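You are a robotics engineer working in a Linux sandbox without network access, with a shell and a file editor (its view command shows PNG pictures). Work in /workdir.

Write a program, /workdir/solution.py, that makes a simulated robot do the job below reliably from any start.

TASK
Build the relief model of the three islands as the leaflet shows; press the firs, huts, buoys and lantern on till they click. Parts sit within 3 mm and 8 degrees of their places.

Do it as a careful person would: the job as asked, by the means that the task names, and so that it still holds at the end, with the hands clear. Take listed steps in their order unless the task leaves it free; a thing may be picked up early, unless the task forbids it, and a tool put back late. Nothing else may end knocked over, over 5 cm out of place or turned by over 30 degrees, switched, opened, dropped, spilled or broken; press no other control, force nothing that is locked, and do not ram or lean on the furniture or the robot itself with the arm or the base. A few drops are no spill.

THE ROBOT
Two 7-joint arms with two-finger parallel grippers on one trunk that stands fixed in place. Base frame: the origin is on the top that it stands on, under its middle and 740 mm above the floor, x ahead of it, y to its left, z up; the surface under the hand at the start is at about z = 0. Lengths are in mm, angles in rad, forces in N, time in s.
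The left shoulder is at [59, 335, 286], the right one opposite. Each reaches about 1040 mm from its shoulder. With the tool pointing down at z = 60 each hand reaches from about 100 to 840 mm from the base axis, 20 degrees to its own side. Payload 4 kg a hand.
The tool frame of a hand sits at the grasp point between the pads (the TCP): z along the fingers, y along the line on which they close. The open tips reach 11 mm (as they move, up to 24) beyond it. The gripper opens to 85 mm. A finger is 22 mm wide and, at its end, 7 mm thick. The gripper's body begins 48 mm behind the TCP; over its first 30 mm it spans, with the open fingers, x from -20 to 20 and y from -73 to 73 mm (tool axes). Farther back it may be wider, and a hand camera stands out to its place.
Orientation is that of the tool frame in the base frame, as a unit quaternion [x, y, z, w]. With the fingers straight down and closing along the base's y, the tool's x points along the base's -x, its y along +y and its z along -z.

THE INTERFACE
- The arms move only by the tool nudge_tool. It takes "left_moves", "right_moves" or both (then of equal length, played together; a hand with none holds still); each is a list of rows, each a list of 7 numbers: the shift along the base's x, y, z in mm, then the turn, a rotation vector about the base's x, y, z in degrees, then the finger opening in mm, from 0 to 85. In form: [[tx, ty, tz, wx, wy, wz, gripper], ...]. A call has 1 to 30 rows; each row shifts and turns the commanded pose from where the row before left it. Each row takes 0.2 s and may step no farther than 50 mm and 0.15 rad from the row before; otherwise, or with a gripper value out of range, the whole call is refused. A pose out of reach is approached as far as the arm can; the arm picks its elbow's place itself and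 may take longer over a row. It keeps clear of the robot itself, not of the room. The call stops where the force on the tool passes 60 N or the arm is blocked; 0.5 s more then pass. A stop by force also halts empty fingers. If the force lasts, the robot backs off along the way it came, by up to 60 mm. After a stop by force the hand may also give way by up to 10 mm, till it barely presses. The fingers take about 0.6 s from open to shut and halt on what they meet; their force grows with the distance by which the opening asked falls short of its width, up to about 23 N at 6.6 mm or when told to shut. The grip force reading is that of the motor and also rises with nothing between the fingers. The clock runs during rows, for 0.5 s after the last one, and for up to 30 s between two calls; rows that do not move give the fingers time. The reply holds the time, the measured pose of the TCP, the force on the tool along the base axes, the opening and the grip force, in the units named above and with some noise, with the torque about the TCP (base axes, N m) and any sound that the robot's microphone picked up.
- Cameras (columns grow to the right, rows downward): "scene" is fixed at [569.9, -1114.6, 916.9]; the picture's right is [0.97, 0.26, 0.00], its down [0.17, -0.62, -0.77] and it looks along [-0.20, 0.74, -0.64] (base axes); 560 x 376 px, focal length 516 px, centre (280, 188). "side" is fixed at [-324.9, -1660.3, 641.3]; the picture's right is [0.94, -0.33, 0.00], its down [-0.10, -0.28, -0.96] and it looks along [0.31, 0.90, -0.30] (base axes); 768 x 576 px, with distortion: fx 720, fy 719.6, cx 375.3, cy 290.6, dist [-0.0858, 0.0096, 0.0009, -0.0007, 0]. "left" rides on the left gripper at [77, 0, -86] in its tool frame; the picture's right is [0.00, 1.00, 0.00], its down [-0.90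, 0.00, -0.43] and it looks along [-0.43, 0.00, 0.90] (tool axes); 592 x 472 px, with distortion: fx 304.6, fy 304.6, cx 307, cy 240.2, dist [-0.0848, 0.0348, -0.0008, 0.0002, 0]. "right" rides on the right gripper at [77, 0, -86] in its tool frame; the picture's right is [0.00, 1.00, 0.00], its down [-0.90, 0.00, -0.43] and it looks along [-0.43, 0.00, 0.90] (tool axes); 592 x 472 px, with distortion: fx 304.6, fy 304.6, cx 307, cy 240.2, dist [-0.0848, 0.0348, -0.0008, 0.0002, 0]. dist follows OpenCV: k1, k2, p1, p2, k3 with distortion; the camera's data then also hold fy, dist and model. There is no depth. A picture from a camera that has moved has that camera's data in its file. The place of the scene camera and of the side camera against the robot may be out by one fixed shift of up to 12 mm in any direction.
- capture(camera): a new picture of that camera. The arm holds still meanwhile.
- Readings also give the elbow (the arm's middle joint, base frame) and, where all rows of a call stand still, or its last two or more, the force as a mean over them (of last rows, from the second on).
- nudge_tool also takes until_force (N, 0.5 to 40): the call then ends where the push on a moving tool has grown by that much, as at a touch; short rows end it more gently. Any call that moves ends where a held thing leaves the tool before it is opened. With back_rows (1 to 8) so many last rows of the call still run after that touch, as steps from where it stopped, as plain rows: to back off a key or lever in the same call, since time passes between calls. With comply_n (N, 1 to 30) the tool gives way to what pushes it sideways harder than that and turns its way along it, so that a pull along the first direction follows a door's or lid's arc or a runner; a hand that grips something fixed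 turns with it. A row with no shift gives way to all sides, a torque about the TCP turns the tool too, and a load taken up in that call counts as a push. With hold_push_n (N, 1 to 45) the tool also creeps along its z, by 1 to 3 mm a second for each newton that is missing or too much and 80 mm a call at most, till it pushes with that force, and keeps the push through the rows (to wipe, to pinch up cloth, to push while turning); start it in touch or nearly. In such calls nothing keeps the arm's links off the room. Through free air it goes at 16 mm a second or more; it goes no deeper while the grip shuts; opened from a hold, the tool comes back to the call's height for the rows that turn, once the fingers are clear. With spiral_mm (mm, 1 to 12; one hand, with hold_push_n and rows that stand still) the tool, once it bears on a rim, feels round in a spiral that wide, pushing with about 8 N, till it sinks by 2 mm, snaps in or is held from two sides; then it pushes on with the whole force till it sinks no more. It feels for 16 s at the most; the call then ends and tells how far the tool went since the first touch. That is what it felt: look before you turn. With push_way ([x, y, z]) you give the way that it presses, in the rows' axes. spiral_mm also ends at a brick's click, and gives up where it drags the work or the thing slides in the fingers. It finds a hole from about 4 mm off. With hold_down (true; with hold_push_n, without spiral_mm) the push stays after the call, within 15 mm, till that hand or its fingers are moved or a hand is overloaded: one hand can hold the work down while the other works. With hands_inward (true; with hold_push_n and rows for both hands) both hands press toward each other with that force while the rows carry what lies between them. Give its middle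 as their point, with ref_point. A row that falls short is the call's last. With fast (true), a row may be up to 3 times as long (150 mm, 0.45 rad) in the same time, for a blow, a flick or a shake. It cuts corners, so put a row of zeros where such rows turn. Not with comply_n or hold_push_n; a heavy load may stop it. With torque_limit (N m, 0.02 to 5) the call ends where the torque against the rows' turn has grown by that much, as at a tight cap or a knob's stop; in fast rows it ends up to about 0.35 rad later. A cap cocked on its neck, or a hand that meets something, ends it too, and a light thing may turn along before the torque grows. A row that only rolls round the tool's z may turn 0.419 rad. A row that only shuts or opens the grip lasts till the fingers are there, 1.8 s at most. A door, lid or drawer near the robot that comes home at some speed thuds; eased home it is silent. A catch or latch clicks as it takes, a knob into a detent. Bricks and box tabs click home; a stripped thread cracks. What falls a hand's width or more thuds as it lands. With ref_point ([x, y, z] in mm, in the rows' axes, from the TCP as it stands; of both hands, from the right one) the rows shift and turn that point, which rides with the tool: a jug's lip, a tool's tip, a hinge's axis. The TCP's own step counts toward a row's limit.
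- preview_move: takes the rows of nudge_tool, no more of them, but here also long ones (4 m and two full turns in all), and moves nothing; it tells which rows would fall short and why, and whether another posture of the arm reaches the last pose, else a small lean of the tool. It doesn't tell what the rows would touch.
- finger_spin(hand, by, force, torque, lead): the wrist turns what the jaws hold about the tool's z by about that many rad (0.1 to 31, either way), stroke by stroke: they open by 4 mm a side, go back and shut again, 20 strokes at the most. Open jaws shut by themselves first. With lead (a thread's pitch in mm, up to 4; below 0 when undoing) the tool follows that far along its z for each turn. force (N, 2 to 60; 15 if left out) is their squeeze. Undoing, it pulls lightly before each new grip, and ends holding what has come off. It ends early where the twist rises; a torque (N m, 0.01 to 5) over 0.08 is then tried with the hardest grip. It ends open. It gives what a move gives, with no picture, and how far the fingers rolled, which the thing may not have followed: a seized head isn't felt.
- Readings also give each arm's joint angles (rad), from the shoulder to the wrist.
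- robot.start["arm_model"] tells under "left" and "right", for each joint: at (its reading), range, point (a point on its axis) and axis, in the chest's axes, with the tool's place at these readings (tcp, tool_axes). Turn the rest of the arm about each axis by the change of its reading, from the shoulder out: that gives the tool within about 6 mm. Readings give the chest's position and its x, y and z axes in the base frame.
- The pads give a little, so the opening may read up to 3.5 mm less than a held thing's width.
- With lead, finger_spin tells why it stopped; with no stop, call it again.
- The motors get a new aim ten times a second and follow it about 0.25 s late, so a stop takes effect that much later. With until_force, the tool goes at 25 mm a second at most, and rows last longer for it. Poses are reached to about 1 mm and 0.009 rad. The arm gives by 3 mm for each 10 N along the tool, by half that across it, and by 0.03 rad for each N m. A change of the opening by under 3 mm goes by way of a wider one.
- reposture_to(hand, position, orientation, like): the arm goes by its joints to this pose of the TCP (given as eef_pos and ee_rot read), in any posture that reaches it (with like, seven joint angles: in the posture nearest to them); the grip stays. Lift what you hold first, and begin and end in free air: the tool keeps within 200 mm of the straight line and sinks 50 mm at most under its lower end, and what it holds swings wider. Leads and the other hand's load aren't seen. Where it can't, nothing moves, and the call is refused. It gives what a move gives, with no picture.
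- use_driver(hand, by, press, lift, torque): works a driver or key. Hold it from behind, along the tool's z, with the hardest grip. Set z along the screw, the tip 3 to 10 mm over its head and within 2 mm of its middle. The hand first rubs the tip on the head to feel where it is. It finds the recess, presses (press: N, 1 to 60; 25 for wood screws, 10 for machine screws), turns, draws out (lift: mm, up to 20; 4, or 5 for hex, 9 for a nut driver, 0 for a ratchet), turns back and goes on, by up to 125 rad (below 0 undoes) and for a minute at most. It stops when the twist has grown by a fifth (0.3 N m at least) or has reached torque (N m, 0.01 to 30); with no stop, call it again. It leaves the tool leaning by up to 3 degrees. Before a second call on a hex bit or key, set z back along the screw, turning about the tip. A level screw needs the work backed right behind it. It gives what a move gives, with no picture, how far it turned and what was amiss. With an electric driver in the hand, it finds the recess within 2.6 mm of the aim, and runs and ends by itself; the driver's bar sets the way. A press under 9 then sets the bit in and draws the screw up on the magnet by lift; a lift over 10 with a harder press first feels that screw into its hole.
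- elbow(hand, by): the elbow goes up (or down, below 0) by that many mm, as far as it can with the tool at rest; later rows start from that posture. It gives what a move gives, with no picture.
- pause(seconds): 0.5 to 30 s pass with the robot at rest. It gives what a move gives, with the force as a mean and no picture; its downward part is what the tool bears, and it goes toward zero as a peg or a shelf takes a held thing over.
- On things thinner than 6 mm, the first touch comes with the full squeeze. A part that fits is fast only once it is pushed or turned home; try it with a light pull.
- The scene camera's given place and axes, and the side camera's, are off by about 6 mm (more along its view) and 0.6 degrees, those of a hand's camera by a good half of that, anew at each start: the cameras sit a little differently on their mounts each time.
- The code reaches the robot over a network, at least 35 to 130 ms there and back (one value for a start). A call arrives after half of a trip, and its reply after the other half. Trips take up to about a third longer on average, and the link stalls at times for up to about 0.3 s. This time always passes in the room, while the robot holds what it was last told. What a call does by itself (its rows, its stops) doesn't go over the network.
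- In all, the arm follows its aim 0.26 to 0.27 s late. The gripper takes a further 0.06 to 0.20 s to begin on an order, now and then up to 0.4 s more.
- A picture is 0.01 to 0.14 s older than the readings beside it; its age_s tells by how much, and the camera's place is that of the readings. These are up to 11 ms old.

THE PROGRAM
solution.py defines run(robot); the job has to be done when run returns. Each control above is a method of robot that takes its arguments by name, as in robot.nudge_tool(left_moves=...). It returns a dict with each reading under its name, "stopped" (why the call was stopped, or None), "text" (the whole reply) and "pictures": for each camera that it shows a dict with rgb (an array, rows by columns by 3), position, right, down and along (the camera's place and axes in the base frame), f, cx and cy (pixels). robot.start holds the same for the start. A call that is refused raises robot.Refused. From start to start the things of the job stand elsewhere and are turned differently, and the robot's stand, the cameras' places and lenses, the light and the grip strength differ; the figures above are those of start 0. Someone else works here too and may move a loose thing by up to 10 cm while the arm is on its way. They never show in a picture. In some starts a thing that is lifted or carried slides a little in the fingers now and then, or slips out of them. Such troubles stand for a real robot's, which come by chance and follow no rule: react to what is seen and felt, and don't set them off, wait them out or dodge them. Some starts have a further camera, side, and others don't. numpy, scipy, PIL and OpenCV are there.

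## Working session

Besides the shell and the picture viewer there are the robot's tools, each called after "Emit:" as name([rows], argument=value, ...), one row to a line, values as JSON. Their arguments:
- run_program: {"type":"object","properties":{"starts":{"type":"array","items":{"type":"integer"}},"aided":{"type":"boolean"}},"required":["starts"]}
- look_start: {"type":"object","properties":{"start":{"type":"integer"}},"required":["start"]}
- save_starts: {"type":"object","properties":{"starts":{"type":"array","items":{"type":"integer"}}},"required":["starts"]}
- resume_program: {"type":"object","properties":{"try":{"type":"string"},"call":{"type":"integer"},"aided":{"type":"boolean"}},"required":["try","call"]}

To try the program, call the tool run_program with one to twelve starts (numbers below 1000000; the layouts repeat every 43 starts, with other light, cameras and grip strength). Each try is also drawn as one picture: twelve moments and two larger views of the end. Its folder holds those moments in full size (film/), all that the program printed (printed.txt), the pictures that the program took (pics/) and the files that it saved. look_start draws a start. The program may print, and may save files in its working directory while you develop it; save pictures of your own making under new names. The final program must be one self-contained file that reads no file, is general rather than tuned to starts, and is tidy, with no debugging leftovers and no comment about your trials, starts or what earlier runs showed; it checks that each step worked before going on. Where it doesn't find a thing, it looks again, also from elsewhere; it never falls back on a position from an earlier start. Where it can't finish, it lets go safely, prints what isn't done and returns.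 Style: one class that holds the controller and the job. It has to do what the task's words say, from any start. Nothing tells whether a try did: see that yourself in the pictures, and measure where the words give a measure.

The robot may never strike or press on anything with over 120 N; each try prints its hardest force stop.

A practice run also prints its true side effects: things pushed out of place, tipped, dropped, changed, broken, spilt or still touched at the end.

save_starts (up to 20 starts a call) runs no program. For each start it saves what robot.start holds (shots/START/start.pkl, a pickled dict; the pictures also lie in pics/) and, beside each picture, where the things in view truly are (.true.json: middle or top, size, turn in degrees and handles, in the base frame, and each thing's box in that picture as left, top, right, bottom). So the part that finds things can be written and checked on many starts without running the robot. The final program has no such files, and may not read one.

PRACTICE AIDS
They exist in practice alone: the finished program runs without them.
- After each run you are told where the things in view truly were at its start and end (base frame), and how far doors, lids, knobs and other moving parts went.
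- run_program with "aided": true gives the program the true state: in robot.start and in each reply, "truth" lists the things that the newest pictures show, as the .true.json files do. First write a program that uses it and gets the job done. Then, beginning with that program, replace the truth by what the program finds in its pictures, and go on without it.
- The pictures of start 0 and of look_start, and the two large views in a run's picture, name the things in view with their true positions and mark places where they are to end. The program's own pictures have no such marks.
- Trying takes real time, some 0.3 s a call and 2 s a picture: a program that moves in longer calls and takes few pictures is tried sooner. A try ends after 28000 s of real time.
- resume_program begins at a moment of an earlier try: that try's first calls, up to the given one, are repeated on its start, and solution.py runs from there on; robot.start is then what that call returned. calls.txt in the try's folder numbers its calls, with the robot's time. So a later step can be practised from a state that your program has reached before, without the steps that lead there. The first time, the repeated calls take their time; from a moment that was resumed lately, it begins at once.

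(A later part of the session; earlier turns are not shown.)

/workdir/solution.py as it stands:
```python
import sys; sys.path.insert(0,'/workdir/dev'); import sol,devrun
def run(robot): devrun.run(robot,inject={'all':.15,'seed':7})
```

```bash
cd /workdir; ls; ls runs | tail -30; cat build.sh; wc -l src/* dev/final.py; grep -H Setback runs/026_*/trace.txt | cut -c1-170
```

```text
build.sh
dev
pics
runs
shots
solution.py
src
start0
view
022_start46
022_start53
022_start73
022_start76
023_start38
024_start1000
024_start1001
024_start1002
024_start1003
024_start1004
024_start1005
024_start1006
024_start1007
024_start1008
024_start1009
024_start1024
024_start1027
025_start20
026_start1009
026_start200
026_start201
026_start202
026_start203
026_start204
026_start205
026_start206
026_start207
026_start208
026_start209
026_start210
#!/bin/bash
cd /workdir/src
python3 - <<'P'
import glob,re
s='\n\n'.join(open(f).read().strip('\n')+'\n' for f in sorted(glob.glob('?_*.py')))
s=s.replace('#OUTLINES\n',open('outlines.txt').read())
open('/workdir/dev/sol.py','w').write(s)
s=re.sub(r'    def debug\(.*\n.*\n\n','',s)
s=re.sub(r' *self\.debug\(.*\n','',s)
s=s.replace(", self.reading['clock'], self.robot.n)",")")
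open('/workdir/dev/final.py','w').write(s)
compile(s,'final','exec')
for i,l in enumerate(s.split('\n')):
    if len(l)>100 or 'debug' in l or 'robot.n)' in l: print(i+1,len(l),l.strip()[:70])
P
    87 src/a_head.py
   231 src/b_kit.py
   239 src/c_vision.py
   240 src/d_find.py
   191 src/e_arm.py
   228 src/f_plan.py
  1064 src/g_builder.py
    52 src/outlines.txt
  2316 dev/final.py
  4648 total
runs/026_start1009/trace.txt:Setback: the long meadow left the fingers. 248.8 103
runs/026_start1009/trace.txt:Setback: the fingers did not close on the long meadow. 286.6 122
runs/026_start1009/trace.txt:Setback: the tower left the fingers. 602.7 268
runs/026_start200/trace.txt:Setback: the fingers did not close on the long sand. 86.9 33
runs/026_start200/trace.txt:Setback: the long sand left the fingers. 181.7 61
runs/026_start200/trace.txt:Setback: the lantern left the fingers. 695.7 297
runs/026_start201/trace.txt:Setback: the oval sand left the fingers. 122.2 52
runs/026_start201/trace.txt:Setback: the fingers met something beside the oval sand. 166.4 70
runs/026_start201/trace.txt:Setback: the fingers met something beside the oval sand. 274.2 99
runs/026_start201/trace.txt:Setback: the fingers met something beside the oval sand. 330.0 115
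runs/026_start201/trace.txt:Setback: the fingers did not close on the oval sand. 402.4 140
runs/026_start201/trace.txt:Setback: the fir left the fingers. 1025.0 402
runs/026_start201/trace.txt:Setback: the yellow buoy left the fingers. 1328.7 540
runs/026_start201/trace.txt:Setback: the purple boat left the fingers. 1519.5 622
runs/026_start201/trace.txt:Setback: the fingers did not close on the purple boat. 1546.2 635
runs/026_start202/trace.txt:Setback: the round sand left the fingers. 212.4 84
runs/026_start202/trace.txt:Setback: the round meadow left the fingers. 477.9 191
runs/026_start202/trace.txt:Setback: the round meadow left the fingers. 504.9 203
runs/026_start202/trace.txt:Setback: the fingers did not close on the long forest. 691.1 276
runs/026_start202/trace.txt:Setback: the fir left the fingers. 908.9 381
runs/026_start202/trace.txt:Setback: it found no way there; nothing moved. 949.4 399
runs/026_start202/trace.txt:Setback: it found no way there; nothing moved. 955.1 402
runs/026_start203/trace.txt:Setback: the round sand left the fingers. 233.6 88
runs/026_start203/trace.txt:Setback: the round sand left the fingers. 323.4 124
runs/026_start203/trace.txt:Setback: the round meadow left the fingers. 480.9 197
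runs/026_start203/trace.txt:Setback: the long forest left the fingers. 701.1 285
runs/026_start203/trace.txt:Setback: the tower left the fingers. 826.6 346
runs/026_start203/trace.txt:Setback: the fir left the fingers. 1030.3 436
runs/026_start203/trace.txt:Setback: the fir left the fingers. 1102.5 454
runs/026_start203/trace.txt:Setback: the fingers did not close on the purple boat. 1432.7 605
runs/026_start204/trace.txt:Setback: the long sand left the fingers. 84.9 35
runs/026_start204/trace.txt:Setback: the long hilltop left the fingers. 466.9 208
runs/026_start204/trace.txt:Setback: the tower left the fingers. 607.6 258
runs/026_start205/trace.txt:Setback: the oval sand left the fingers. 130.1 50
runs/026_start205/trace.txt:Setback: the fingers met something beside the oval sand. 192.8 68
runs/026_start205/trace.txt:Setback: the fingers met something beside the oval sand. 301.2 96
runs/026_start205/trace.txt:Setback: the red buoy sits badly in the fingers. 1024.5 436
runs/026_start205/trace.txt:Setback: the purple boat left the fingers. 1103.2 475
runs/026_start206/trace.txt:Setback: the long sand left the fingers. 85.9 34
runs/026_start206/trace.txt:Setback: the long sand was not found. 380.9 139
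runs/026_start206/trace.txt:Setback: the fingers did not close on the long sand. 426.4 156
runs/026_start206/trace.txt:Setback: the round meadow left the fingers. 796.8 319
runs/026_start206/trace.txt:Setback: the long forest left the fingers. 904.9 368
runs/026_start206/trace.txt:Setback: the long forest cannot be put on with this grip. 999.9 406
runs/026_start206/trace.txt:Setback: the fir left the fingers. 1274.1 544
runs/026_start207/trace.txt:Setback: the long meadow left the fingers. 211.8 92
runs/026_start207/trace.txt:Setback: the tower left the fingers. 558.9 270
runs/026_start207/trace.txt:Setback: the fir left the fingers. 657.4 321
runs/026_start207/trace.txt:Setback: the hut left the fingers. 827.0 407
runs/026_start207/trace.txt:Setback: the orange boat left the fingers. 1151.8 544
runs/026_start207/trace.txt:Setback: the left arm has no clear way. 1217.5 563
runs/026_start208/trace.txt:Setback: the long sand left the fingers. 121.6 45
runs/026_start208/trace.txt:Setback: the oval sand left the fingers. 206.3 84
runs/026_start208/trace.txt:Setback: the round sand left the fingers. 281.0 121
runs/026_start208/trace.txt:Setback: the round sand left the fingers. 381.7 160
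runs/026_start208/trace.txt:Setback: the fingers did not close on the long meadow. 510.5 209
runs/026_start208/trace.txt:Setback: the hut left the fingers. 1077.8 463
runs/026_start208/trace.txt:Setback: the red buoy sits badly in the fingers. 1257.7 538
runs/026_start208/trace.txt:Setback: the red buoy is not where it was seen. 1277.0 547
runs/026_start209/trace.txt:Setback: the long meadow left the fingers. 248.3 101
runs/026_start209/trace.txt:Setback: the round meadow left the fingers. 403.6 171
runs/026_start209/trace.txt:Setback: the round rock left the fingers. 565.9 234
runs/026_start209/trace.txt:Setback: the fir left the fingers. 841.4 365
runs/026_start210/trace.txt:Setback: the oval sand left the fingers. 135.4 53
runs/026_start210/trace.txt:Setback: the fingers met something beside the oval sand. 181.4 71
runs/026_start210/trace.txt:Setback: the fingers met something beside the oval sand. 282.6 100
runs/026_start210/trace.txt:Setback: the fingers met something beside the oval sand. 329.1 116
runs/026_start210/trace.txt:Setback: the fingers met something beside the oval sand. 394.3 139
runs/026_start210/trace.txt:Setback: the fingers met something beside the oval sand. 437.6 155
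runs/026_start210/trace.txt:Setback: the fingers met something beside the oval sand. 504.4 177
runs/026_start210/trace.txt:Setback: the fingers met something beside the oval sand. 553.3 193
runs/026_start210/trace.txt:Setback: the oval sand left the fingers. 658.0 233
runs/026_start210/trace.txt:Setback: the oval meadow left the fingers. 818.8 304
runs/026_start210/trace.txt:Setback: the tower left the fingers. 1109.8 438
runs/026_start210/trace.txt:Setback: the hut left the fingers. 1390.1 563
runs/026_start210/trace.txt:Setback: the hut left the fingers. 1514.9 615
runs/026_start210/trace.txt:Setback: the purple boat left the fingers. 1750.3 720
```

```bash
cd /workdir; ./build.sh; cp dev/final.py solution.py; sed -n 1,700p dev/final.py
```

```text
"""Builds the relief model of the three islands, step by step as the leaflet shows.

Lengths are in mm and poses are 4 x 4 matrices. The functions at the top describe the kit, match
it to pictures and model the arms; the class ReliefBuilder controls the robot and does the job.
"""
from functools import lru_cache
from itertools import islice, product
from types import SimpleNamespace as Record

import cv2
import numpy as np
from scipy import ndimage
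from scipy.spatial import ConvexHull, cKDTree
from scipy.spatial.transform import Rotation

UP = np.array([0.0, 0.0, 1.0])


# ---------------------------------------------------------------- poses

def frame(at=(0, 0, 0), yaw=0.0, turn=None):
    """The pose at a point, turned by yaw degrees about z or by the matrix turn."""
    pose = np.eye(4)
    pose[:3, :3] = spin((0, 0, np.radians(yaw))) if turn is None else turn
    pose[:3, 3] = at
    return pose


def spin(vector):
    return Rotation.from_rotvec(vector).as_matrix()


def spin_vector(turn):
    return Rotation.from_matrix(turn).as_rotvec()


def apply(pose, points):
    return np.asarray(points, float) @ pose[:3, :3].T + pose[:3, 3]


def inverse(pose):
    return frame(-pose[:3, :3].T @ pose[:3, 3], turn=pose[:3, :3].T)


def twist(step):
    """The pose made of a shift (mm) and a rotation vector (degrees)."""
    return frame(step[:3], turn=spin(np.radians(step[3:])))


def shifted(pose, by):
    return frame(pose[:3, 3] + by, turn=pose[:3, :3])


def distance(pose, other):
    return np.linalg.norm(pose[:3, 3] - other[:3, 3])


def angle_between(pose, other):
    return np.degrees(np.linalg.norm(spin_vector(pose[:3, :3] @ other[:3, :3].T)))


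def between(pose, goal, step=30.0):
    """Poses on the straight way to the goal, at most step and 6 degrees apart."""
    count = int(max(distance(goal, pose) / step, angle_between(goal, pose) / 6)) + 1
    shift, turn = (goal - pose)[:3, 3], spin_vector(goal[:3, :3] @ pose[:3, :3].T)
    return [frame(pose[:3, 3] + share * shift, turn=spin(share * turn) @ pose[:3, :3])
            for share in np.arange(1, count + 1) / count]


def tilt_of(pose):
    """The angle in degrees between the pose's z and the vertical."""
    return np.degrees(np.arccos(np.clip(pose[2, 2], -1, 1)))


def heading_of(pose):
    return np.degrees(np.arctan2(pose[1, 0], pose[0, 0]))


def unit(vectors):
    return vectors / np.maximum(np.linalg.norm(vectors, axis=-1, keepdims=True), 1e-9)


def lattice(xs, ys, z):
    """Points at height z, in rows of equal y."""
    x, y = np.meshgrid(xs, ys)
    return np.stack([x, y, np.full(x.shape, float(z))], -1)


# ---------------------------------------------------------------- the kit

# Red, green and blue, in a picture that is balanced on the colour of the table.
COLOURS = {
    'any': (0, 0, 0), 'table': (200, 152, 95), 'sea': (112, 160, 170), 'shoal': (136, 175, 179),
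    'surf': (175, 200, 193), 'beach': (230, 208, 165), 'rim': (25, 35, 38),
    'sand': (238, 213, 148), 'meadow': (162, 171, 66), 'forest': (80, 114, 55),
    'hilltop': (152, 103, 64), 'rock': (162, 144, 121), 'fir': (56, 82, 46), 'red': (172, 54, 36),
    'yellow': (200, 155, 40), 'white': (225, 203, 170), 'wood': (215, 165, 108),
    'thatch': (180, 128, 53), 'slate': (80, 71, 61), 'orange': (205, 116, 48),
    'purple': (118, 80, 114),
}
INK = {name: number for number, name in enumerate(COLOURS)}
PALETTE = np.array(list(COLOURS.values()), np.float32)
WARM_SHADE = np.array([0.13, -0.03, -0.2], np.float32)

BOARD_SIZE = (280.0, 190.0)
BOARD_FEET = 2.8
BOARD_TOP = 18.0
LAYER_HEIGHT = 11.0
# Islands, buoys and boats on the board: x, y and heading of each; then x and height of its pegs.
SITES = {
    'long': ((-54.76, 44.23, 9.95), ((-18, 53), (18, 53), (64, 31))),
    'round': ((87.25, -13.29, 62.0), ((-12.5, 31), (12.5, 86))),
    'oval': ((-67.15, -50.02, -8.05), ((-20, 31), (20, 31))),
    'yellow buoy': ((117.95, -74.0, 0.0), ((0, 9),)),
    'red buoy': ((36.0, -17.9, 0.0), ((0, 9),)),
    'purple boat': ((101.03, 69.84, 172.0), ((-13, 11), (13, 11))),
    'orange boat': ((25.9, -66.21, 12.0), ((-13, 11), (13, 11))),
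}
# The leaflet's order: the part, its site, its x on the site and the number of layers under it.
STEPS = (
    ('long sand', 'long', 0, 0), ('oval sand', 'oval', 0, 0), ('round sand', 'round', 0, 0),
    ('long meadow', 'long', 0, 1), ('oval meadow', 'oval', 0, 1), ('round meadow', 'round', 0, 1),
    ('round rock', 'round', 0, 2), ('long forest', 'long', 0, 2), ('long hilltop', 'long', 0, 3),
    ('tower', 'round', 12.5, 3), ('lantern', 'round', 12.5, 7),
    ('fir', 'long', 64, 2), ('fir', 'long', 18, 4), ('fir', 'long', -18, 4),
    ('hut', 'oval', 20, 2), ('hut', 'oval', -20, 2),
    ('yellow buoy', 'yellow buoy', 0, 0), ('red buoy', 'red buoy', 0, 0),
    ('purple boat', 'purple boat', 0, 0), ('orange boat', 'orange boat', 0, 0),
)
CLICKING = ('lantern', 'fir', 'hut', 'yellow buoy', 'red buoy')
OUTLINES = {
    'long sand': [
        (-68.9, -7.6), (-67.9, -11.8), (-64.2, -15.7), (-49.4, -23.3), (-40.6, -25.8),
        (-25.6, -27.2), (8.4, -24.2), (48.2, -28.0), (58.3, -27.6), (64.1, -26.5), (95.2, -14.5),
        (100.3, -11.6), (102.5, -8.6), (102.8, -5.4), (100.6, 0.1), (96.6, 4.8), (87.9, 11.6),
        (79.4, 15.6), (55.0, 20.5), (37.9, 26.3), (26.8, 28.0), (9.9, 28.0), (-1.8, 26.5),
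        (-22.5, 21.7), (-47.2, 19.6), (-55.3, 17.1), (-58.4, 15.2), (-60.5, 12.9), (-68.2, -4.0)],
    'long meadow': [
        (-54.6, -7.1), (-53.7, -9.9), (-51.7, -12.1), (-35.8, -20.4), (-30.6, -20.1),
        (-26.1, -21.9), (-15.5, -22.4), (2.6, -21.0), (5.5, -20.0), (17.2, -19.9), (24.1, -21.5),
        (45.1, -24.0), (56.4, -22.5), (84.5, -11.6), (88.4, -9.2), (90.0, -4.7), (87.5, 0.5),
        (84.3, 4.3), (77.9, 9.4), (70.6, 13.0), (51.1, 16.9), (32.0, 22.9), (14.0, 23.5),
        (3.3, 22.4), (-15.5, 18.2), (-34.7, 16.3), (-42.5, 14.3), (-45.5, 12.2), (-47.2, 10.2),
        (-50.1, 2.4), (-53.6, -2.6)],
    'long forest': [
        (-45.6, -6.5), (-44.7, -9.0), (-40.4, -12.8), (-34.0, -16.9), (-29.0, -18.4),
        (-21.6, -19.0), (-3.6, -17.1), (17.9, -20.0), (26.8, -18.8), (34.9, -13.8), (43.0, -10.5),
        (46.2, -8.0), (47.1, -4.8), (46.0, -0.3), (44.1, 3.1), (39.3, 8.1), (33.7, 11.7),
        (22.0, 14.1), (12.3, 19.2), (1.4, 19.8), (-8.3, 19.2), (-17.9, 15.8), (-24.0, 14.4),
        (-27.6, 14.8), (-34.1, 13.7), (-38.4, 12.1), (-40.6, 10.0), (-44.9, -2.6)],
    'long hilltop': [
        (36.2, -3.8), (33.5, 2.4), (27.9, 7.4), (1.7, 15.6), (-5.0, 15.2), (-17.3, 11.8),
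        (-25.8, 11.2), (-29.4, 10.0), (-32.4, 7.9), (-36.0, -3.1), (-35.8, -6.5), (-34.0, -8.7),
        (-29.4, -12.0), (-25.1, -14.1), (-21.7, -14.7), (-11.3, -14.3), (-8.7, -13.2), (0.5, -13.4),
        (13.5, -15.7), (18.5, -14.7), (32.8, -7.6), (35.2, -6.1)],
    'round sand': [
        (-48.7, 3.4), (-48.2, -5.7), (-45.8, -13.0), (-43.1, -15.7), (-40.0, -17.5), (-11.8, -27.7),
        (3.7, -28.1), (23.2, -24.1), (43.3, -22.5), (49.2, -20.1), (51.8, -16.0), (49.6, -6.3),
        (50.2, 6.2), (45.3, 17.4), (41.7, 22.0), (36.8, 24.6), (30.7, 26.0), (-12.6, 28.2),
        (-19.5, 27.5), (-26.0, 24.4), (-32.3, 15.0), (-45.3, 9.0)],
    'round meadow': [
        (-37.7, 3.8), (-37.1, -6.3), (-33.7, -12.4), (-29.4, -15.5), (-8.3, -23.1), (4.5, -23.4),
        (20.0, -20.1), (37.3, -18.5), (40.6, -16.4), (42.7, -13.4), (41.0, -4.0), (41.6, 4.4),
        (38.1, 13.3), (35.4, 17.7), (27.2, 21.8), (-1.4, 23.3), (-12.9, 23.7), (-20.0, 20.2),
        (-24.6, 12.9), (-35.2, 7.4)],
    'round rock': [
        (-27.6, 1.0), (-26.1, -8.5), (-24.4, -10.8), (-8.8, -17.6), (-2.6, -18.9), (3.3, -18.9),
        (19.3, -15.6), (28.3, -15.3), (33.3, -13.4), (34.6, -10.8), (33.3, -4.7), (33.9, 2.7),
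        (32.9, 6.1), (29.5, 14.1), (24.4, 17.2), (-3.0, 19.1), (-10.1, 18.3), (-13.9, 15.8),
        (-17.2, 10.1), (-25.7, 5.4)],
    'oval sand': [
        (-56.8, 6.7), (-56.7, -0.1), (-54.9, -4.9), (-48.2, -12.5), (-44.0, -20.7), (-40.6, -23.1),
        (-34.1, -24.9), (-8.5, -24.0), (14.1, -26.3), (23.6, -25.3), (49.2, -13.4), (52.8, -10.2),
        (54.9, -5.3), (55.2, 3.2), (54.2, 7.7), (52.9, 10.7), (50.2, 13.4), (43.7, 16.2),
        (24.9, 18.4), (12.9, 24.6), (4.4, 26.3), (-5.5, 25.9), (-45.8, 22.4), (-51.2, 19.7),
        (-53.6, 17.2), (-55.5, 13.5)],
    'oval meadow': [
        (-43.6, 7.9), (-44.0, 1.0), (-42.0, -4.0), (-37.0, -9.3), (-33.9, -16.4), (-28.1, -19.1),
        (-7.4, -18.4), (10.9, -20.1), (18.2, -19.7), (21.4, -18.6), (39.7, -10.2), (43.1, -6.8),
        (44.1, -3.2), (43.4, 6.1), (40.5, 9.7), (33.6, 12.5), (20.0, 14.2), (10.7, 18.9),
        (3.0, 20.3), (-5.2, 19.8), (-33.3, 17.4), (-37.8, 16.1), (-41.1, 13.6)],
}
HULL = [(26.2, 0), (19.2, 4.7), (9, 8.9), (-9, 8.9), (-19.5, 7.2), (-19.5, -7.2), (-9, -8.9),
        (9, -8.9), (19.2, -4.7)]
# Turned parts: radius and height of each ring from the foot up, with the colour above that ring.
PROFILES = {
    'tower': ((13.1, 0, 'white'), (12, 11, 'red'), (11.3, 22.1, 'white'), (10.3, 33.3, 'red'),
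              (9.6, 44.4, 'wood')),
    'lantern': ((9.3, 0, 'slate'), (9.3, 3.1, 'yellow'), (9.3, 13.4, 'slate'),
                (10.4, 13.4, 'slate'), (0.5, 21, 'slate')),
    'fir': ((10.5, 0, 'fir'), (10.4, 11.3, 'fir'), (8.2, 18, 'fir'), (8.6, 18, 'fir'),
            (5.2, 27, 'fir'), (5.6, 27, 'fir'), (0.4, 37.6, 'fir')),
    'hut': ((11.6, 0, 'white'), (11.6, 13.3, 'thatch'), (13.2, 13.3, 'thatch'),
            (0.5, 26.8, 'thatch')),
    'yellow buoy': ((8.1, 0, 'yellow'), (8, 12, 'yellow'), (2.75, 21, 'yellow'),
                    (2.75, 24.6, 'yellow')),
    'red buoy': ((8.1, 0, 'red'), (8, 12, 'red'), (2.75, 21, 'red'), (2.75, 24.6, 'red')),
}


def circle(radius, x=0.0, corners=20):
    angles = np.arange(corners) * 2 * np.pi / corners
    return np.c_[x + radius * np.cos(angles), radius * np.sin(angles)]


def rectangle(length, width, x=0.0):
    return np.array([(-1, -1), (1, -1), (1, 1), (-1, 1)]) * (length / 2, width / 2) + (x, 0)


def subdivided(outline, spacing):
    """The same closed outline with no side longer than spacing."""
    outline = np.asarray(outline, float)
    return np.vstack([np.linspace(a, b, int(np.linalg.norm(b - a) // spacing) + 1, endpoint=False)
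                      for a, b in zip(outline, np.roll(outline, -1, 0))])


def widened(outline, by):
    outline = np.asarray(outline, float)
    sides = unit(np.roll(outline, -1, 0) - outline)
    along = unit(sides + np.roll(sides, 1, 0))
    return outline + by * np.c_[along[:, 1], -along[:, 0]] / (along * sides).sum(1)[:, None]


def ring(outline, z):
    return np.c_[outline, np.full(len(outline), float(z))]


def loft(rings, colours, foot=None):
    """The faces, as (corners, colour, colour around), of a solid made of stacked rings."""
    faces = [(rings[0][::-1], foot or colours[0], None), (rings[-1], colours[-1], None)]
    for low, high, colour in zip(rings, rings[1:], colours):
        faces += [(np.array([low[j - 1], low[j], high[j], high[j - 1]]), colour, None)
                  for j in range(len(low))]
    return faces


def prism(outline, low, high, side, top):
    return loft([ring(outline, low), ring(outline, high)], [side, top])


def holes(xs, radius, z, around, downward=False):
    return [(ring(circle(radius, x, 12), z)[::-1 if downward else 1], 'any', around) for x in xs]


def make_shape(pieces, spacing=3.0):
    """Turns lists of faces, later lists drawn over earlier ones, into a shape that can be matched.

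    Besides the faces it holds samples of their edges, each with the faces on its two sides.
    """
    faces = [face for piece in pieces for face in piece]
    corners = [face[0] for face in faces]
    normals = unit(np.array([np.cross(c, np.roll(c, -1, 0)).sum(0) for c in corners]))
    sides = {(tuple(a.round(2)), tuple(b.round(2))): number for number, c in enumerate(corners)
             for a, b in zip(c, np.roll(c, -1, 0))}
    samples = []
    for (a, b), face in sides.items():
        other = sides.get((b, a), face)
        inner, outer = faces[face][1], faces[face][2] or faces[other][1]
        sharp = inner != outer or normals[face] @ normals[other] < 0.3
        crease = sharp and (len(corners[face]), face) >= (len(corners[other]), other)
        a, b = np.array(a), np.array(b)
        count = int(np.linalg.norm(b - a) // spacing) + 1
        samples += [(a + (b - a) * (k + 0.5) / count, unit(b - a), face, other, INK[inner],
                     INK[outer], crease) for k in range(count)]
    names = ('points', 'tangents', 'face', 'other', 'inner', 'outer', 'crease')
    vertices = np.vstack(corners)
    return Record(
        vertices=vertices, starts=np.cumsum([0] + [len(c) for c in corners]), normals=normals,
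        centres=np.array([c.mean(0) for c in corners]), inks=[INK[face[1]] for face in faces],
        ranks=np.array([rank for rank, piece in enumerate(pieces) for _ in piece]),
        edges=Record(**dict(zip(names, map(np.array, zip(*samples))))),
        low=vertices.min(0), high=vertices.max(0), middle=(vertices.min(0) + vertices.max(0)) / 2)


def skin(outline, low, high, spacing=4.0):
    """Points on the walls and the top of a prism, as an obstacle."""
    outline = np.asarray(outline, np.float32)
    inside = lattice(*(np.arange(a, b, spacing) for a, b in
                       zip(outline.min(0), outline.max(0))), high).reshape(-1, 3)
    inside = inside[[cv2.pointPolygonTest(outline, (x, y), False) > 0 for x, y, _ in inside]]
    heights = np.linspace(high, low, int((high - low) // (2 * spacing)) + 2)
    return np.vstack([ring(subdivided(outline, spacing), z) for z in heights] + [inside])


def dots_on(shape, count=240):
    """Points spread evenly over the shape's faces, with the normal and the colour at each."""
    fans = [(face, shape.centres[face], a, b) for face, ink in enumerate(shape.inks) if ink
            for corners in [shape.vertices[shape.starts[face]:shape.starts[face + 1]]]
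            for a, b in zip(corners, np.roll(corners, -1, 0))]
    faces, centres, firsts, seconds = map(np.array, zip(*fans))
    areas = np.cumsum(np.linalg.norm(np.cross(firsts - centres, seconds - centres), axis=1))
    numbers = np.arange(count) + 0.5
    chosen = np.searchsorted(areas, numbers / count * areas[-1])
    out, across = np.sqrt(numbers * 0.618 % 1)[:, None], (numbers * 0.755 % 1)[:, None]
    rim = across * firsts[chosen] + (1 - across) * seconds[chosen]
    return Record(points=out * rim + (1 - out) * centres[chosen],
                  normals=shape.normals[faces[chosen]], inks=np.array(shape.inks)[faces[chosen]])


def site_pose(site, x=0.0, z=0.0):
    """The pose on the board of a point of a site, z above the board's top."""
    across, along, heading = SITES[site][0]
    return frame((across, along, BOARD_TOP + z), heading) @ frame((x, 0, 0))


def make_step(kind, site, x, layers):
    """A step: its part's seat on the board, and the x and height of the pegs as seen from there."""
    height = layers * LAYER_HEIGHT
< truncated lines 309-379 >
...2.0, 1.4, 1.0, 1.0):
        near = (np.abs(hues - centre) < np.array([0.05, 1, 0.09]) * width).all(1)
        near &= logs[:, 0] > 4.5
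        if near.mean() < 0.03:
            return None
        centre = np.median(hues[near], 0)
    return table / np.exp(np.percentile(logs[near, 1], 70) + centre)


def make_view(picture, gain):
    """A picture with its colours balanced by the gains, and its camera."""
    image = (picture['rgb'] * gain).astype(np.float32)
    axes = np.array([picture['right'], picture['down'], picture['along']]).T
    return Record(image=image, hidden=np.zeros(image.shape[:2], np.uint8),
                  pose=frame(picture['position'], turn=Rotation.from_matrix(axes).as_matrix()),
                  focal=np.array([picture['f'], picture.get('fy', picture['f'])]),
                  centre=np.array([picture['cx'], picture['cy']]),
                  lens=np.array(picture.get('dist', np.zeros(5)), float))


def distort(view, x, y):
    k1, k2, p1, p2, k3 = view.lens
    r = x * x + y * y
    gain = 1 + r * (k1 + r * (k2 + r * k3))
    return (x * gain + 2 * p1 * x * y + p2 * (r + 2 * x * x),
            y * gain + p1 * (r + 2 * y * y) + 2 * p2 * x * y)


def project(view, points, camera=None):
    """The pixels of points of the base frame."""
    camera = view.pose if camera is None else camera
    local = (points - camera[:3, 3]) @ camera[:3, :3]
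    flat = local[..., :2] / np.maximum(local[..., 2:], 1e-3)
    flat = flat / np.maximum(np.linalg.norm(flat, axis=-1, keepdims=True) / 2, 1)
    return np.stack(distort(view, flat[..., 0], flat[..., 1]), -1) * view.focal + view.centre


def cast(view, pixels, z):
    """The points at height z that are seen at the pixels; NaN where there is none."""
    seen = (np.asarray(pixels, float) - view.centre) / view.focal
    flat = seen.copy()
    for _ in range(8):
        flat += seen - np.stack(distort(view, flat[..., 0], flat[..., 1]), -1)
    rays = np.insert(flat, 2, 1, axis=-1) @ view.pose[:3, :3].T
    drop = np.where(rays[..., 2:] < -0.05, rays[..., 2:], np.nan)
    return view.pose[:3, 3] + rays * (z - view.pose[2, 3]) / drop


def sample(image, pixels, how=cv2.INTER_LINEAR, beyond=0):
    """The image's values at an array of pixels with rows and columns."""
    return cv2.remap(image, np.asarray(pixels, np.float32), None, how, borderValue=(beyond,) * 4)


def is_hidden(mask, pixels):
    return sample(mask, pixels[None], cv2.INTER_NEAREST, 1)[0] > 0


def mismatch(rgb, colour, darkest=0.15):
    """How far colours are from a colour in any shade, in units of their usual scatter.

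    Shade may be neutral, or warm where the light comes off the table.
    """
    shade = (rgb * colour).sum(-1) / np.maximum((colour * colour).sum(-1), 1)
    expected = colour * np.clip(shade, darkest, 1.3)[..., None]
    warmer = expected * WARM_SHADE * np.clip(2.2 * (1 - shade), 0, 1)[..., None]
    along = ((rgb - expected) * warmer).sum(-1) / np.maximum((warmer * warmer).sum(-1), 1e-3)
    expected = expected + warmer * np.clip(along, 0, 1)[..., None]
    purity = 1 - colour.min(-1) / np.maximum(colour.max(-1), 1)
    scatter = 4 + np.linalg.norm(expected, axis=-1) * (0.02 + 0.05 * purity ** 2)
    return np.linalg.norm(rgb - expected, axis=-1) / scatter


def likeness(rgb, inks):
    return np.where(inks == INK['any'], 1, 1 / (1 + (mismatch(rgb, PALETTE[inks]) / 2) ** 4))


def facing(view, shape, pose):
    eye = apply(inverse(pose), view.pose[:3, 3])
    return ((eye - shape.centres) * shape.normals).sum(1) > 0, eye


def paint(view, shape, pose, canvas):
    """Draws the shape with the numbers of its colours, plus one."""
    front, eye = facing(view, shape, pose)
    pixels = np.round(project(view, apply(pose, shape.vertices)) * 8).astype(np.int32)
    is_cap = np.diff(shape.starts) > 4
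    order = np.lexsort((-np.linalg.norm(shape.centres - eye, axis=1), is_cap, shape.ranks))
    for face in order[front[order]]:
        cv2.fillPoly(canvas, [pixels[shape.starts[face]:shape.starts[face + 1]]],
                     shape.inks[face] + 1, shift=3)
    return canvas


def painted(view, things):
    """A picture of the (shape, pose) pairs, each drawn over the ones before it."""
    canvas = np.zeros_like(view.hidden)
    for shape, pose in things:
        paint(view, shape, pose, canvas)
    return canvas


def covered(view, things):
    """The same view, in which the (shape, pose) pairs count as hidden."""
    hidden = view.hidden | cv2.dilate(painted(view, things), np.ones((7, 7), np.uint8))
    return Record(**{**vars(view), 'hidden': hidden})


def visible_edges(view, shape, pose, creases):
    """The edge samples that the camera should see, with their pixels and outward normals."""
    edges = shape.edges
    front, _ = facing(view, shape, pose)
    rim = front[edges.face] & ~front[edges.other]
    crease = front[edges.face] & front[edges.other] & edges.crease
    chosen = np.flatnonzero(rim | (crease & (creases | (edges.inner != edges.outer))))
    points = edges.points[chosen]
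    pixels = project(view, apply(pose, points))
    along = unit(project(view, apply(pose, points + 0.1 * edges.tangents[chosen])) - pixels)
    normals = np.c_[-along[:, 1], along[:, 0]]
    drawn, hidden = painted(view, [(shape, pose)]), view.hidden
    within, without = (sample(drawn, (pixels + side * normals)[None], cv2.INTER_NEAREST)[0]
                       for side in (-1.3, 1.8))
    inner = edges.inner[chosen]
    outer = np.where(rim[chosen], np.maximum(without.astype(int) - 1, 0), edges.outer[chosen])
    printed = (edges.face == edges.other)[chosen]
    keep = (within == inner + 1) & np.where(rim[chosen], outer != inner,
                                            printed | (without == outer + 1))
    count = (keep | is_hidden(np.zeros_like(hidden), pixels)).sum()
    keep &= ~is_hidden(hidden, pixels - 2 * normals) & ~is_hidden(hidden, pixels + 2 * normals)
    return Record(view=view, points=points[keep], pixels=pixels[keep], normals=normals[keep],
                  inner=inner[keep], outer=outer[keep], drawn=drawn,
                  share=keep.sum() / max(count, 1))


def trace_edges(edges, reach):
    """Looks along each edge's normal for the step in colour; adds where it is and how clear."""
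    steps = np.arange(-reach - 2.5, reach + 2.6, 0.5)
    rgb = sample(edges.view.image, edges.pixels[:, None] + edges.normals[:, None] * steps[:, None],
                 cv2.INTER_CUBIC)
    change = np.linalg.norm(rgb[:, 4:] - rgb[:, :-4], axis=2)[:, 2:-2]
    light = np.linalg.norm(rgb, axis=2)
    contrast = change / (np.maximum(light[:, 6:-2], light[:, 2:-6]) + 40)
    inner, outer = edges.inner[:, None], edges.outer[:, None]
    own = likeness(rgb, inner)
    beyond = np.where(outer == INK['any'], 1 - 0.5 * own[:, 8:], likeness(rgb[:, 8:], outer))
    clear = contrast ** 2 / (contrast ** 2 + 0.01) * (0.15 + 0.85 * own[:, :-8] * beyond)
    peak = (change[:, 1:-1] >= change[:, :-2]) & (change[:, 1:-1] >= change[:, 2:])
    clear = clear[:, 1:-1] * peak
    best = np.argmax(clear * np.exp(-0.5 * (steps[5:-5] / reach) ** 2), axis=1)
    rows = np.arange(len(best))
    before, at, after = (change[rows, best + k] for k in range(3))
    fine = 0.25 * (after - before) / np.maximum(2 * at - before - after, 1e-3)
    offsets = steps[5:-5][best] + np.clip(fine, -0.25, 0.25)
    edges.found = edges.pixels + edges.normals * offsets[:, None]
    edges.weights = np.minimum(clear[rows, best] / 0.25, 1)
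    return edges


def edge_errors(edges, pose, camera=None):
    seen = project(edges.view, apply(pose, edges.points), camera)
    return ((seen - edges.found) * edges.normals).sum(1)


def settle(errors, weights, start, spread, scale):
    """One robust Gauss-Newton step on errors(x) in pixels, with x expected within spread of 0."""
    base = errors(start)
    slope = np.array([errors(start + 0.01 * axis) - base for axis in np.eye(len(start))]).T / 0.01
    step = np.zeros(len(start))
    for width in (3 * scale, 2 * scale, scale, scale):
        trust = weights / (1 + ((base + slope @ step) / width) ** 2) ** 2 / max(scale, 0.7) ** 2
        step = -np.linalg.solve(slope.T * trust @ slope + np.diag(1 / spread ** 2),
                                slope.T * trust @ base + start / spread ** 2)
    return start + step


def fill_of(edges):
    """How well the picture has the colours that the shape should show between its edges."""
    drawn, view = edges.drawn, edges.view
    core = (cv2.erode(drawn, None) == cv2.dilate(drawn, None)) & (drawn > 1) & (view.hidden == 0)
    every = 1 + core.sum() // 3000
    return likeness(view.image[core][::every], drawn[core][::every] - 1).mean() if core.any() else 0


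def fit(views, shape, pose, spread, reaches=(6, 4, 2.5, 2), axes=np.eye(3)):
    """Moves the shape from the pose onto its edges in the views and rates the match.

    spread gives the expected errors of the pose along and about the axes, in mm and degrees.
    """
    def posed(x):
        return pivot @ twist(x) @ inverse(pivot) @ pose

    def errors(x):
        moved = posed(x)
        return np.concatenate([edge_errors(edges, moved) for edges in seen])

    pivot = frame(apply(pose, shape.middle), turn=axes)
    step, spread = np.zeros(6), np.array(spread, float)
    for reach in reaches:
        seen = [visible_edges(view, shape, posed(step), reach < 3) for view in views]
        seen = [trace_edges(edges, reach) for edges in seen if len(edges.points) >= 8]
        if not seen:
            return Record(shape=shape, pose=pose, middle=pivot[:3, 3], score=0.0, share=0.0)
        weights = np.concatenate([edges.weights for edges in seen])
        step = settle(errors, weights, step, spread, reach / 3)
    close = (weights / (1 + (errors(step) / 0.9) ** 4)).mean()
    return Record(shape=shape, pose=posed(step), middle=apply(posed(step), shape.middle),
                  score=close * np.mean([fill_of(edges) for edges in seen]), edges=seen[0],
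                  share=sum(edges.share for edges in seen) / len(views))


def best_of(matches):
    return max(matches, key=lambda match: match.score)


def solve_mount(sightings, board, mount):
    """Fits the board's pose and the camera's pose on the tool to the board's edges in some views.

    Returns both poses and the median error, in pixels, of the worst view.
    """
    def poses(x):
        return board @ frame((x[0], x[1], 0), x[2]), mount @ twist(x[3:])

    def errors(x):
        pose, camera = poses(x)
        return [edge_errors(edges, pose, edges.view.tool @ camera) for edges in sightings]

    weights = np.concatenate([edges.weights for edges in sightings])
    x, spread = np.zeros(9), np.array([20, 20, 5, 3, 3, 3, 0.5, 0.5, 0.5])
    for scale in (10, 4, 1.5, 0.7, 0.7):
        x = settle(lambda x: np.concatenate(errors(x)), weights, x, spread, scale)
    return (*poses(x), max(np.median(np.abs(error)) for error in errors(x)))


# ---------------------------------------------------------------- finding things

# The least and greatest log(red / green), log(blue / green) and log brightness of key colours.
KEY_RANGES = {
    'table': ((0.19, -0.58, 4.0), (0.33, -0.32, 6.0)),
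    'sea': ((-0.8, -0.08, 4.0), (-0.18, 0.3, 6.0)),
    'sand': ((-0.08, -0.52, 4.8), (0.19, -0.25, 6.0)),
    'meadow': ((-0.14, -1.25, 4.2), (0.07, -0.68, 5.3)),
    'forest': ((-0.55, -0.95, 3.9), (-0.15, -0.48, 4.9)),
    'hilltop': ((0.335, -0.62, 4.1), (0.48, -0.34, 4.95)),
    'rock': ((0.04, -0.29, 4.35), (0.21, -0.07, 5.2)),
    'fir': ((-0.55, -0.9, 3.0), (0.03, -0.38, 4.5)),
    'red': ((0.68, -0.8, 3.3), (1.5, -0.15, 5.0)),
    'yellow': ((0.14, -1.8, 3.8), (0.39, -0.92, 5.2)),
    'thatch': ((0.24, -1.05, 4.2), (0.41, -0.62, 5.1)),
    'slate': ((0.02, -0.3, 3.4), (0.23, 0.0, 4.6)),
    'orange': ((0.47, -1.6, 3.7), (0.82, -0.58, 5.1)),
    'purple': ((0.22, 0.05, 3.5), (0.62, 0.65, 5.1)),
}
BROKEN_KEYS = ('red', 'orange', 'purple')
SIGHT = 680.0


def colour_mask(view, key):
    if not hasattr(view, 'hues'):
        red, green, blue = cv2.split(np.log(cv2.GaussianBlur(view.image, (0, 0), 0.7) + 6))
        view.hues = cv2.merge([red - green, blue - green, (red + green + blue) / 3])
    return (cv2.inRange(view.hues, *KEY_RANGES[key]) > 0) & (view.hidden == 0)


def patches(mask, least, gap=1):
    """The pixels of each patch that is least pixels thick; those within the gap count as one."""
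    mask = cv2.morphologyEx(mask.view(np.uint8), cv2.MORPH_OPEN, np.ones(least))
    labels = ndimage.label(cv2.dilate(mask, np.ones((gap, gap))))[0] * mask
    for number, box in enumerate(ndimage.find_objects(labels), 1):
        rows, columns = np.nonzero(labels[box] == number)
        if len(rows) >= 10:
            yield np.c_[columns + box[1].start, rows + box[0].start]


def blobs(view, key):
    """The patches of a key colour; where bands or a cabin cut it, the groups of patches."""
    if key in BROKEN_KEYS:
        return patches(colour_mask(view, key), (2, 1), int(4500 / view.pose[2, 3]) | 1)
    return patches(colour_mask(view, key), (3, 3))


def long_axis(points):
    """The heading in degrees along which the points spread most."""
    _, vectors = np.linalg.eigh(np.cov(points[:, :2].T))
    return np.degrees(np.arctan2(vectors[1, 1], vectors[0, 1]))


def pose_on_blob(view, shape, blob, yaw):
    """The upright pose, turned by yaw, whose key colour covers the blob; None if sizes differ."""
    seen = cast(view, blob.mean(0), shape.middle[2])
    pose = frame(seen, yaw) @ frame(-shape.middle)
    for _ in range(3):
        drawn = (painted(view, [(shape, pose)]) == INK[shape.key] + 1) & (view.hidden == 0)
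        if not 0.4 < drawn.sum() / len(blob) < 6.7:
            return None
        error = seen - cast(view, cv2.findNonZero(drawn.view(np.uint8)).mean(0)[0], shape.middle[2])
        if not np.isfinite(error).all():
            return None
        pose = shifted(pose, error)
        if np.linalg.norm(error) < 3:
            break
    return pose


def fit_resting(view, shape, pose):
    """Fits a part whose height and tilt are known."""
    reach = np.clip(1700 / distance(pose, view.pose), 4, 12)
    spread = (6, 6, 0.01, 0.01, 0.01, 0.01 if shape.turned and pose[2, 2] > 0.99 else 12)
    match = fit([view], shape, pose, spread, (reach, 0.6 * reach, 2.5, 2))
    if 0.2 < match.score < 0.7 and distance(match.pose, pose) > 2:
        match = fit([view], shape, match.pose, spread, (reach, 0.6 * reach, 2.5, 2))
    return match


def match_blob(view, shape, blob):
    """The matches of the shape, upright on the table, to a blob of its key colour."""
    points = cast(view, blob[::1 + len(blob) // 200], shape.middle[2])
    if np.isfinite(points).all() and 0.12 < np.ptp(points, axis=0).max() / shape.size < 1.6:
        for turn in [0] if shape.turned else [0, 180]:
            pose = pose_on_blob(view, shape, blob, long_axis(points) + turn)
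            if pose is not None:
                yield fit_resting(view, shape, pose)
```

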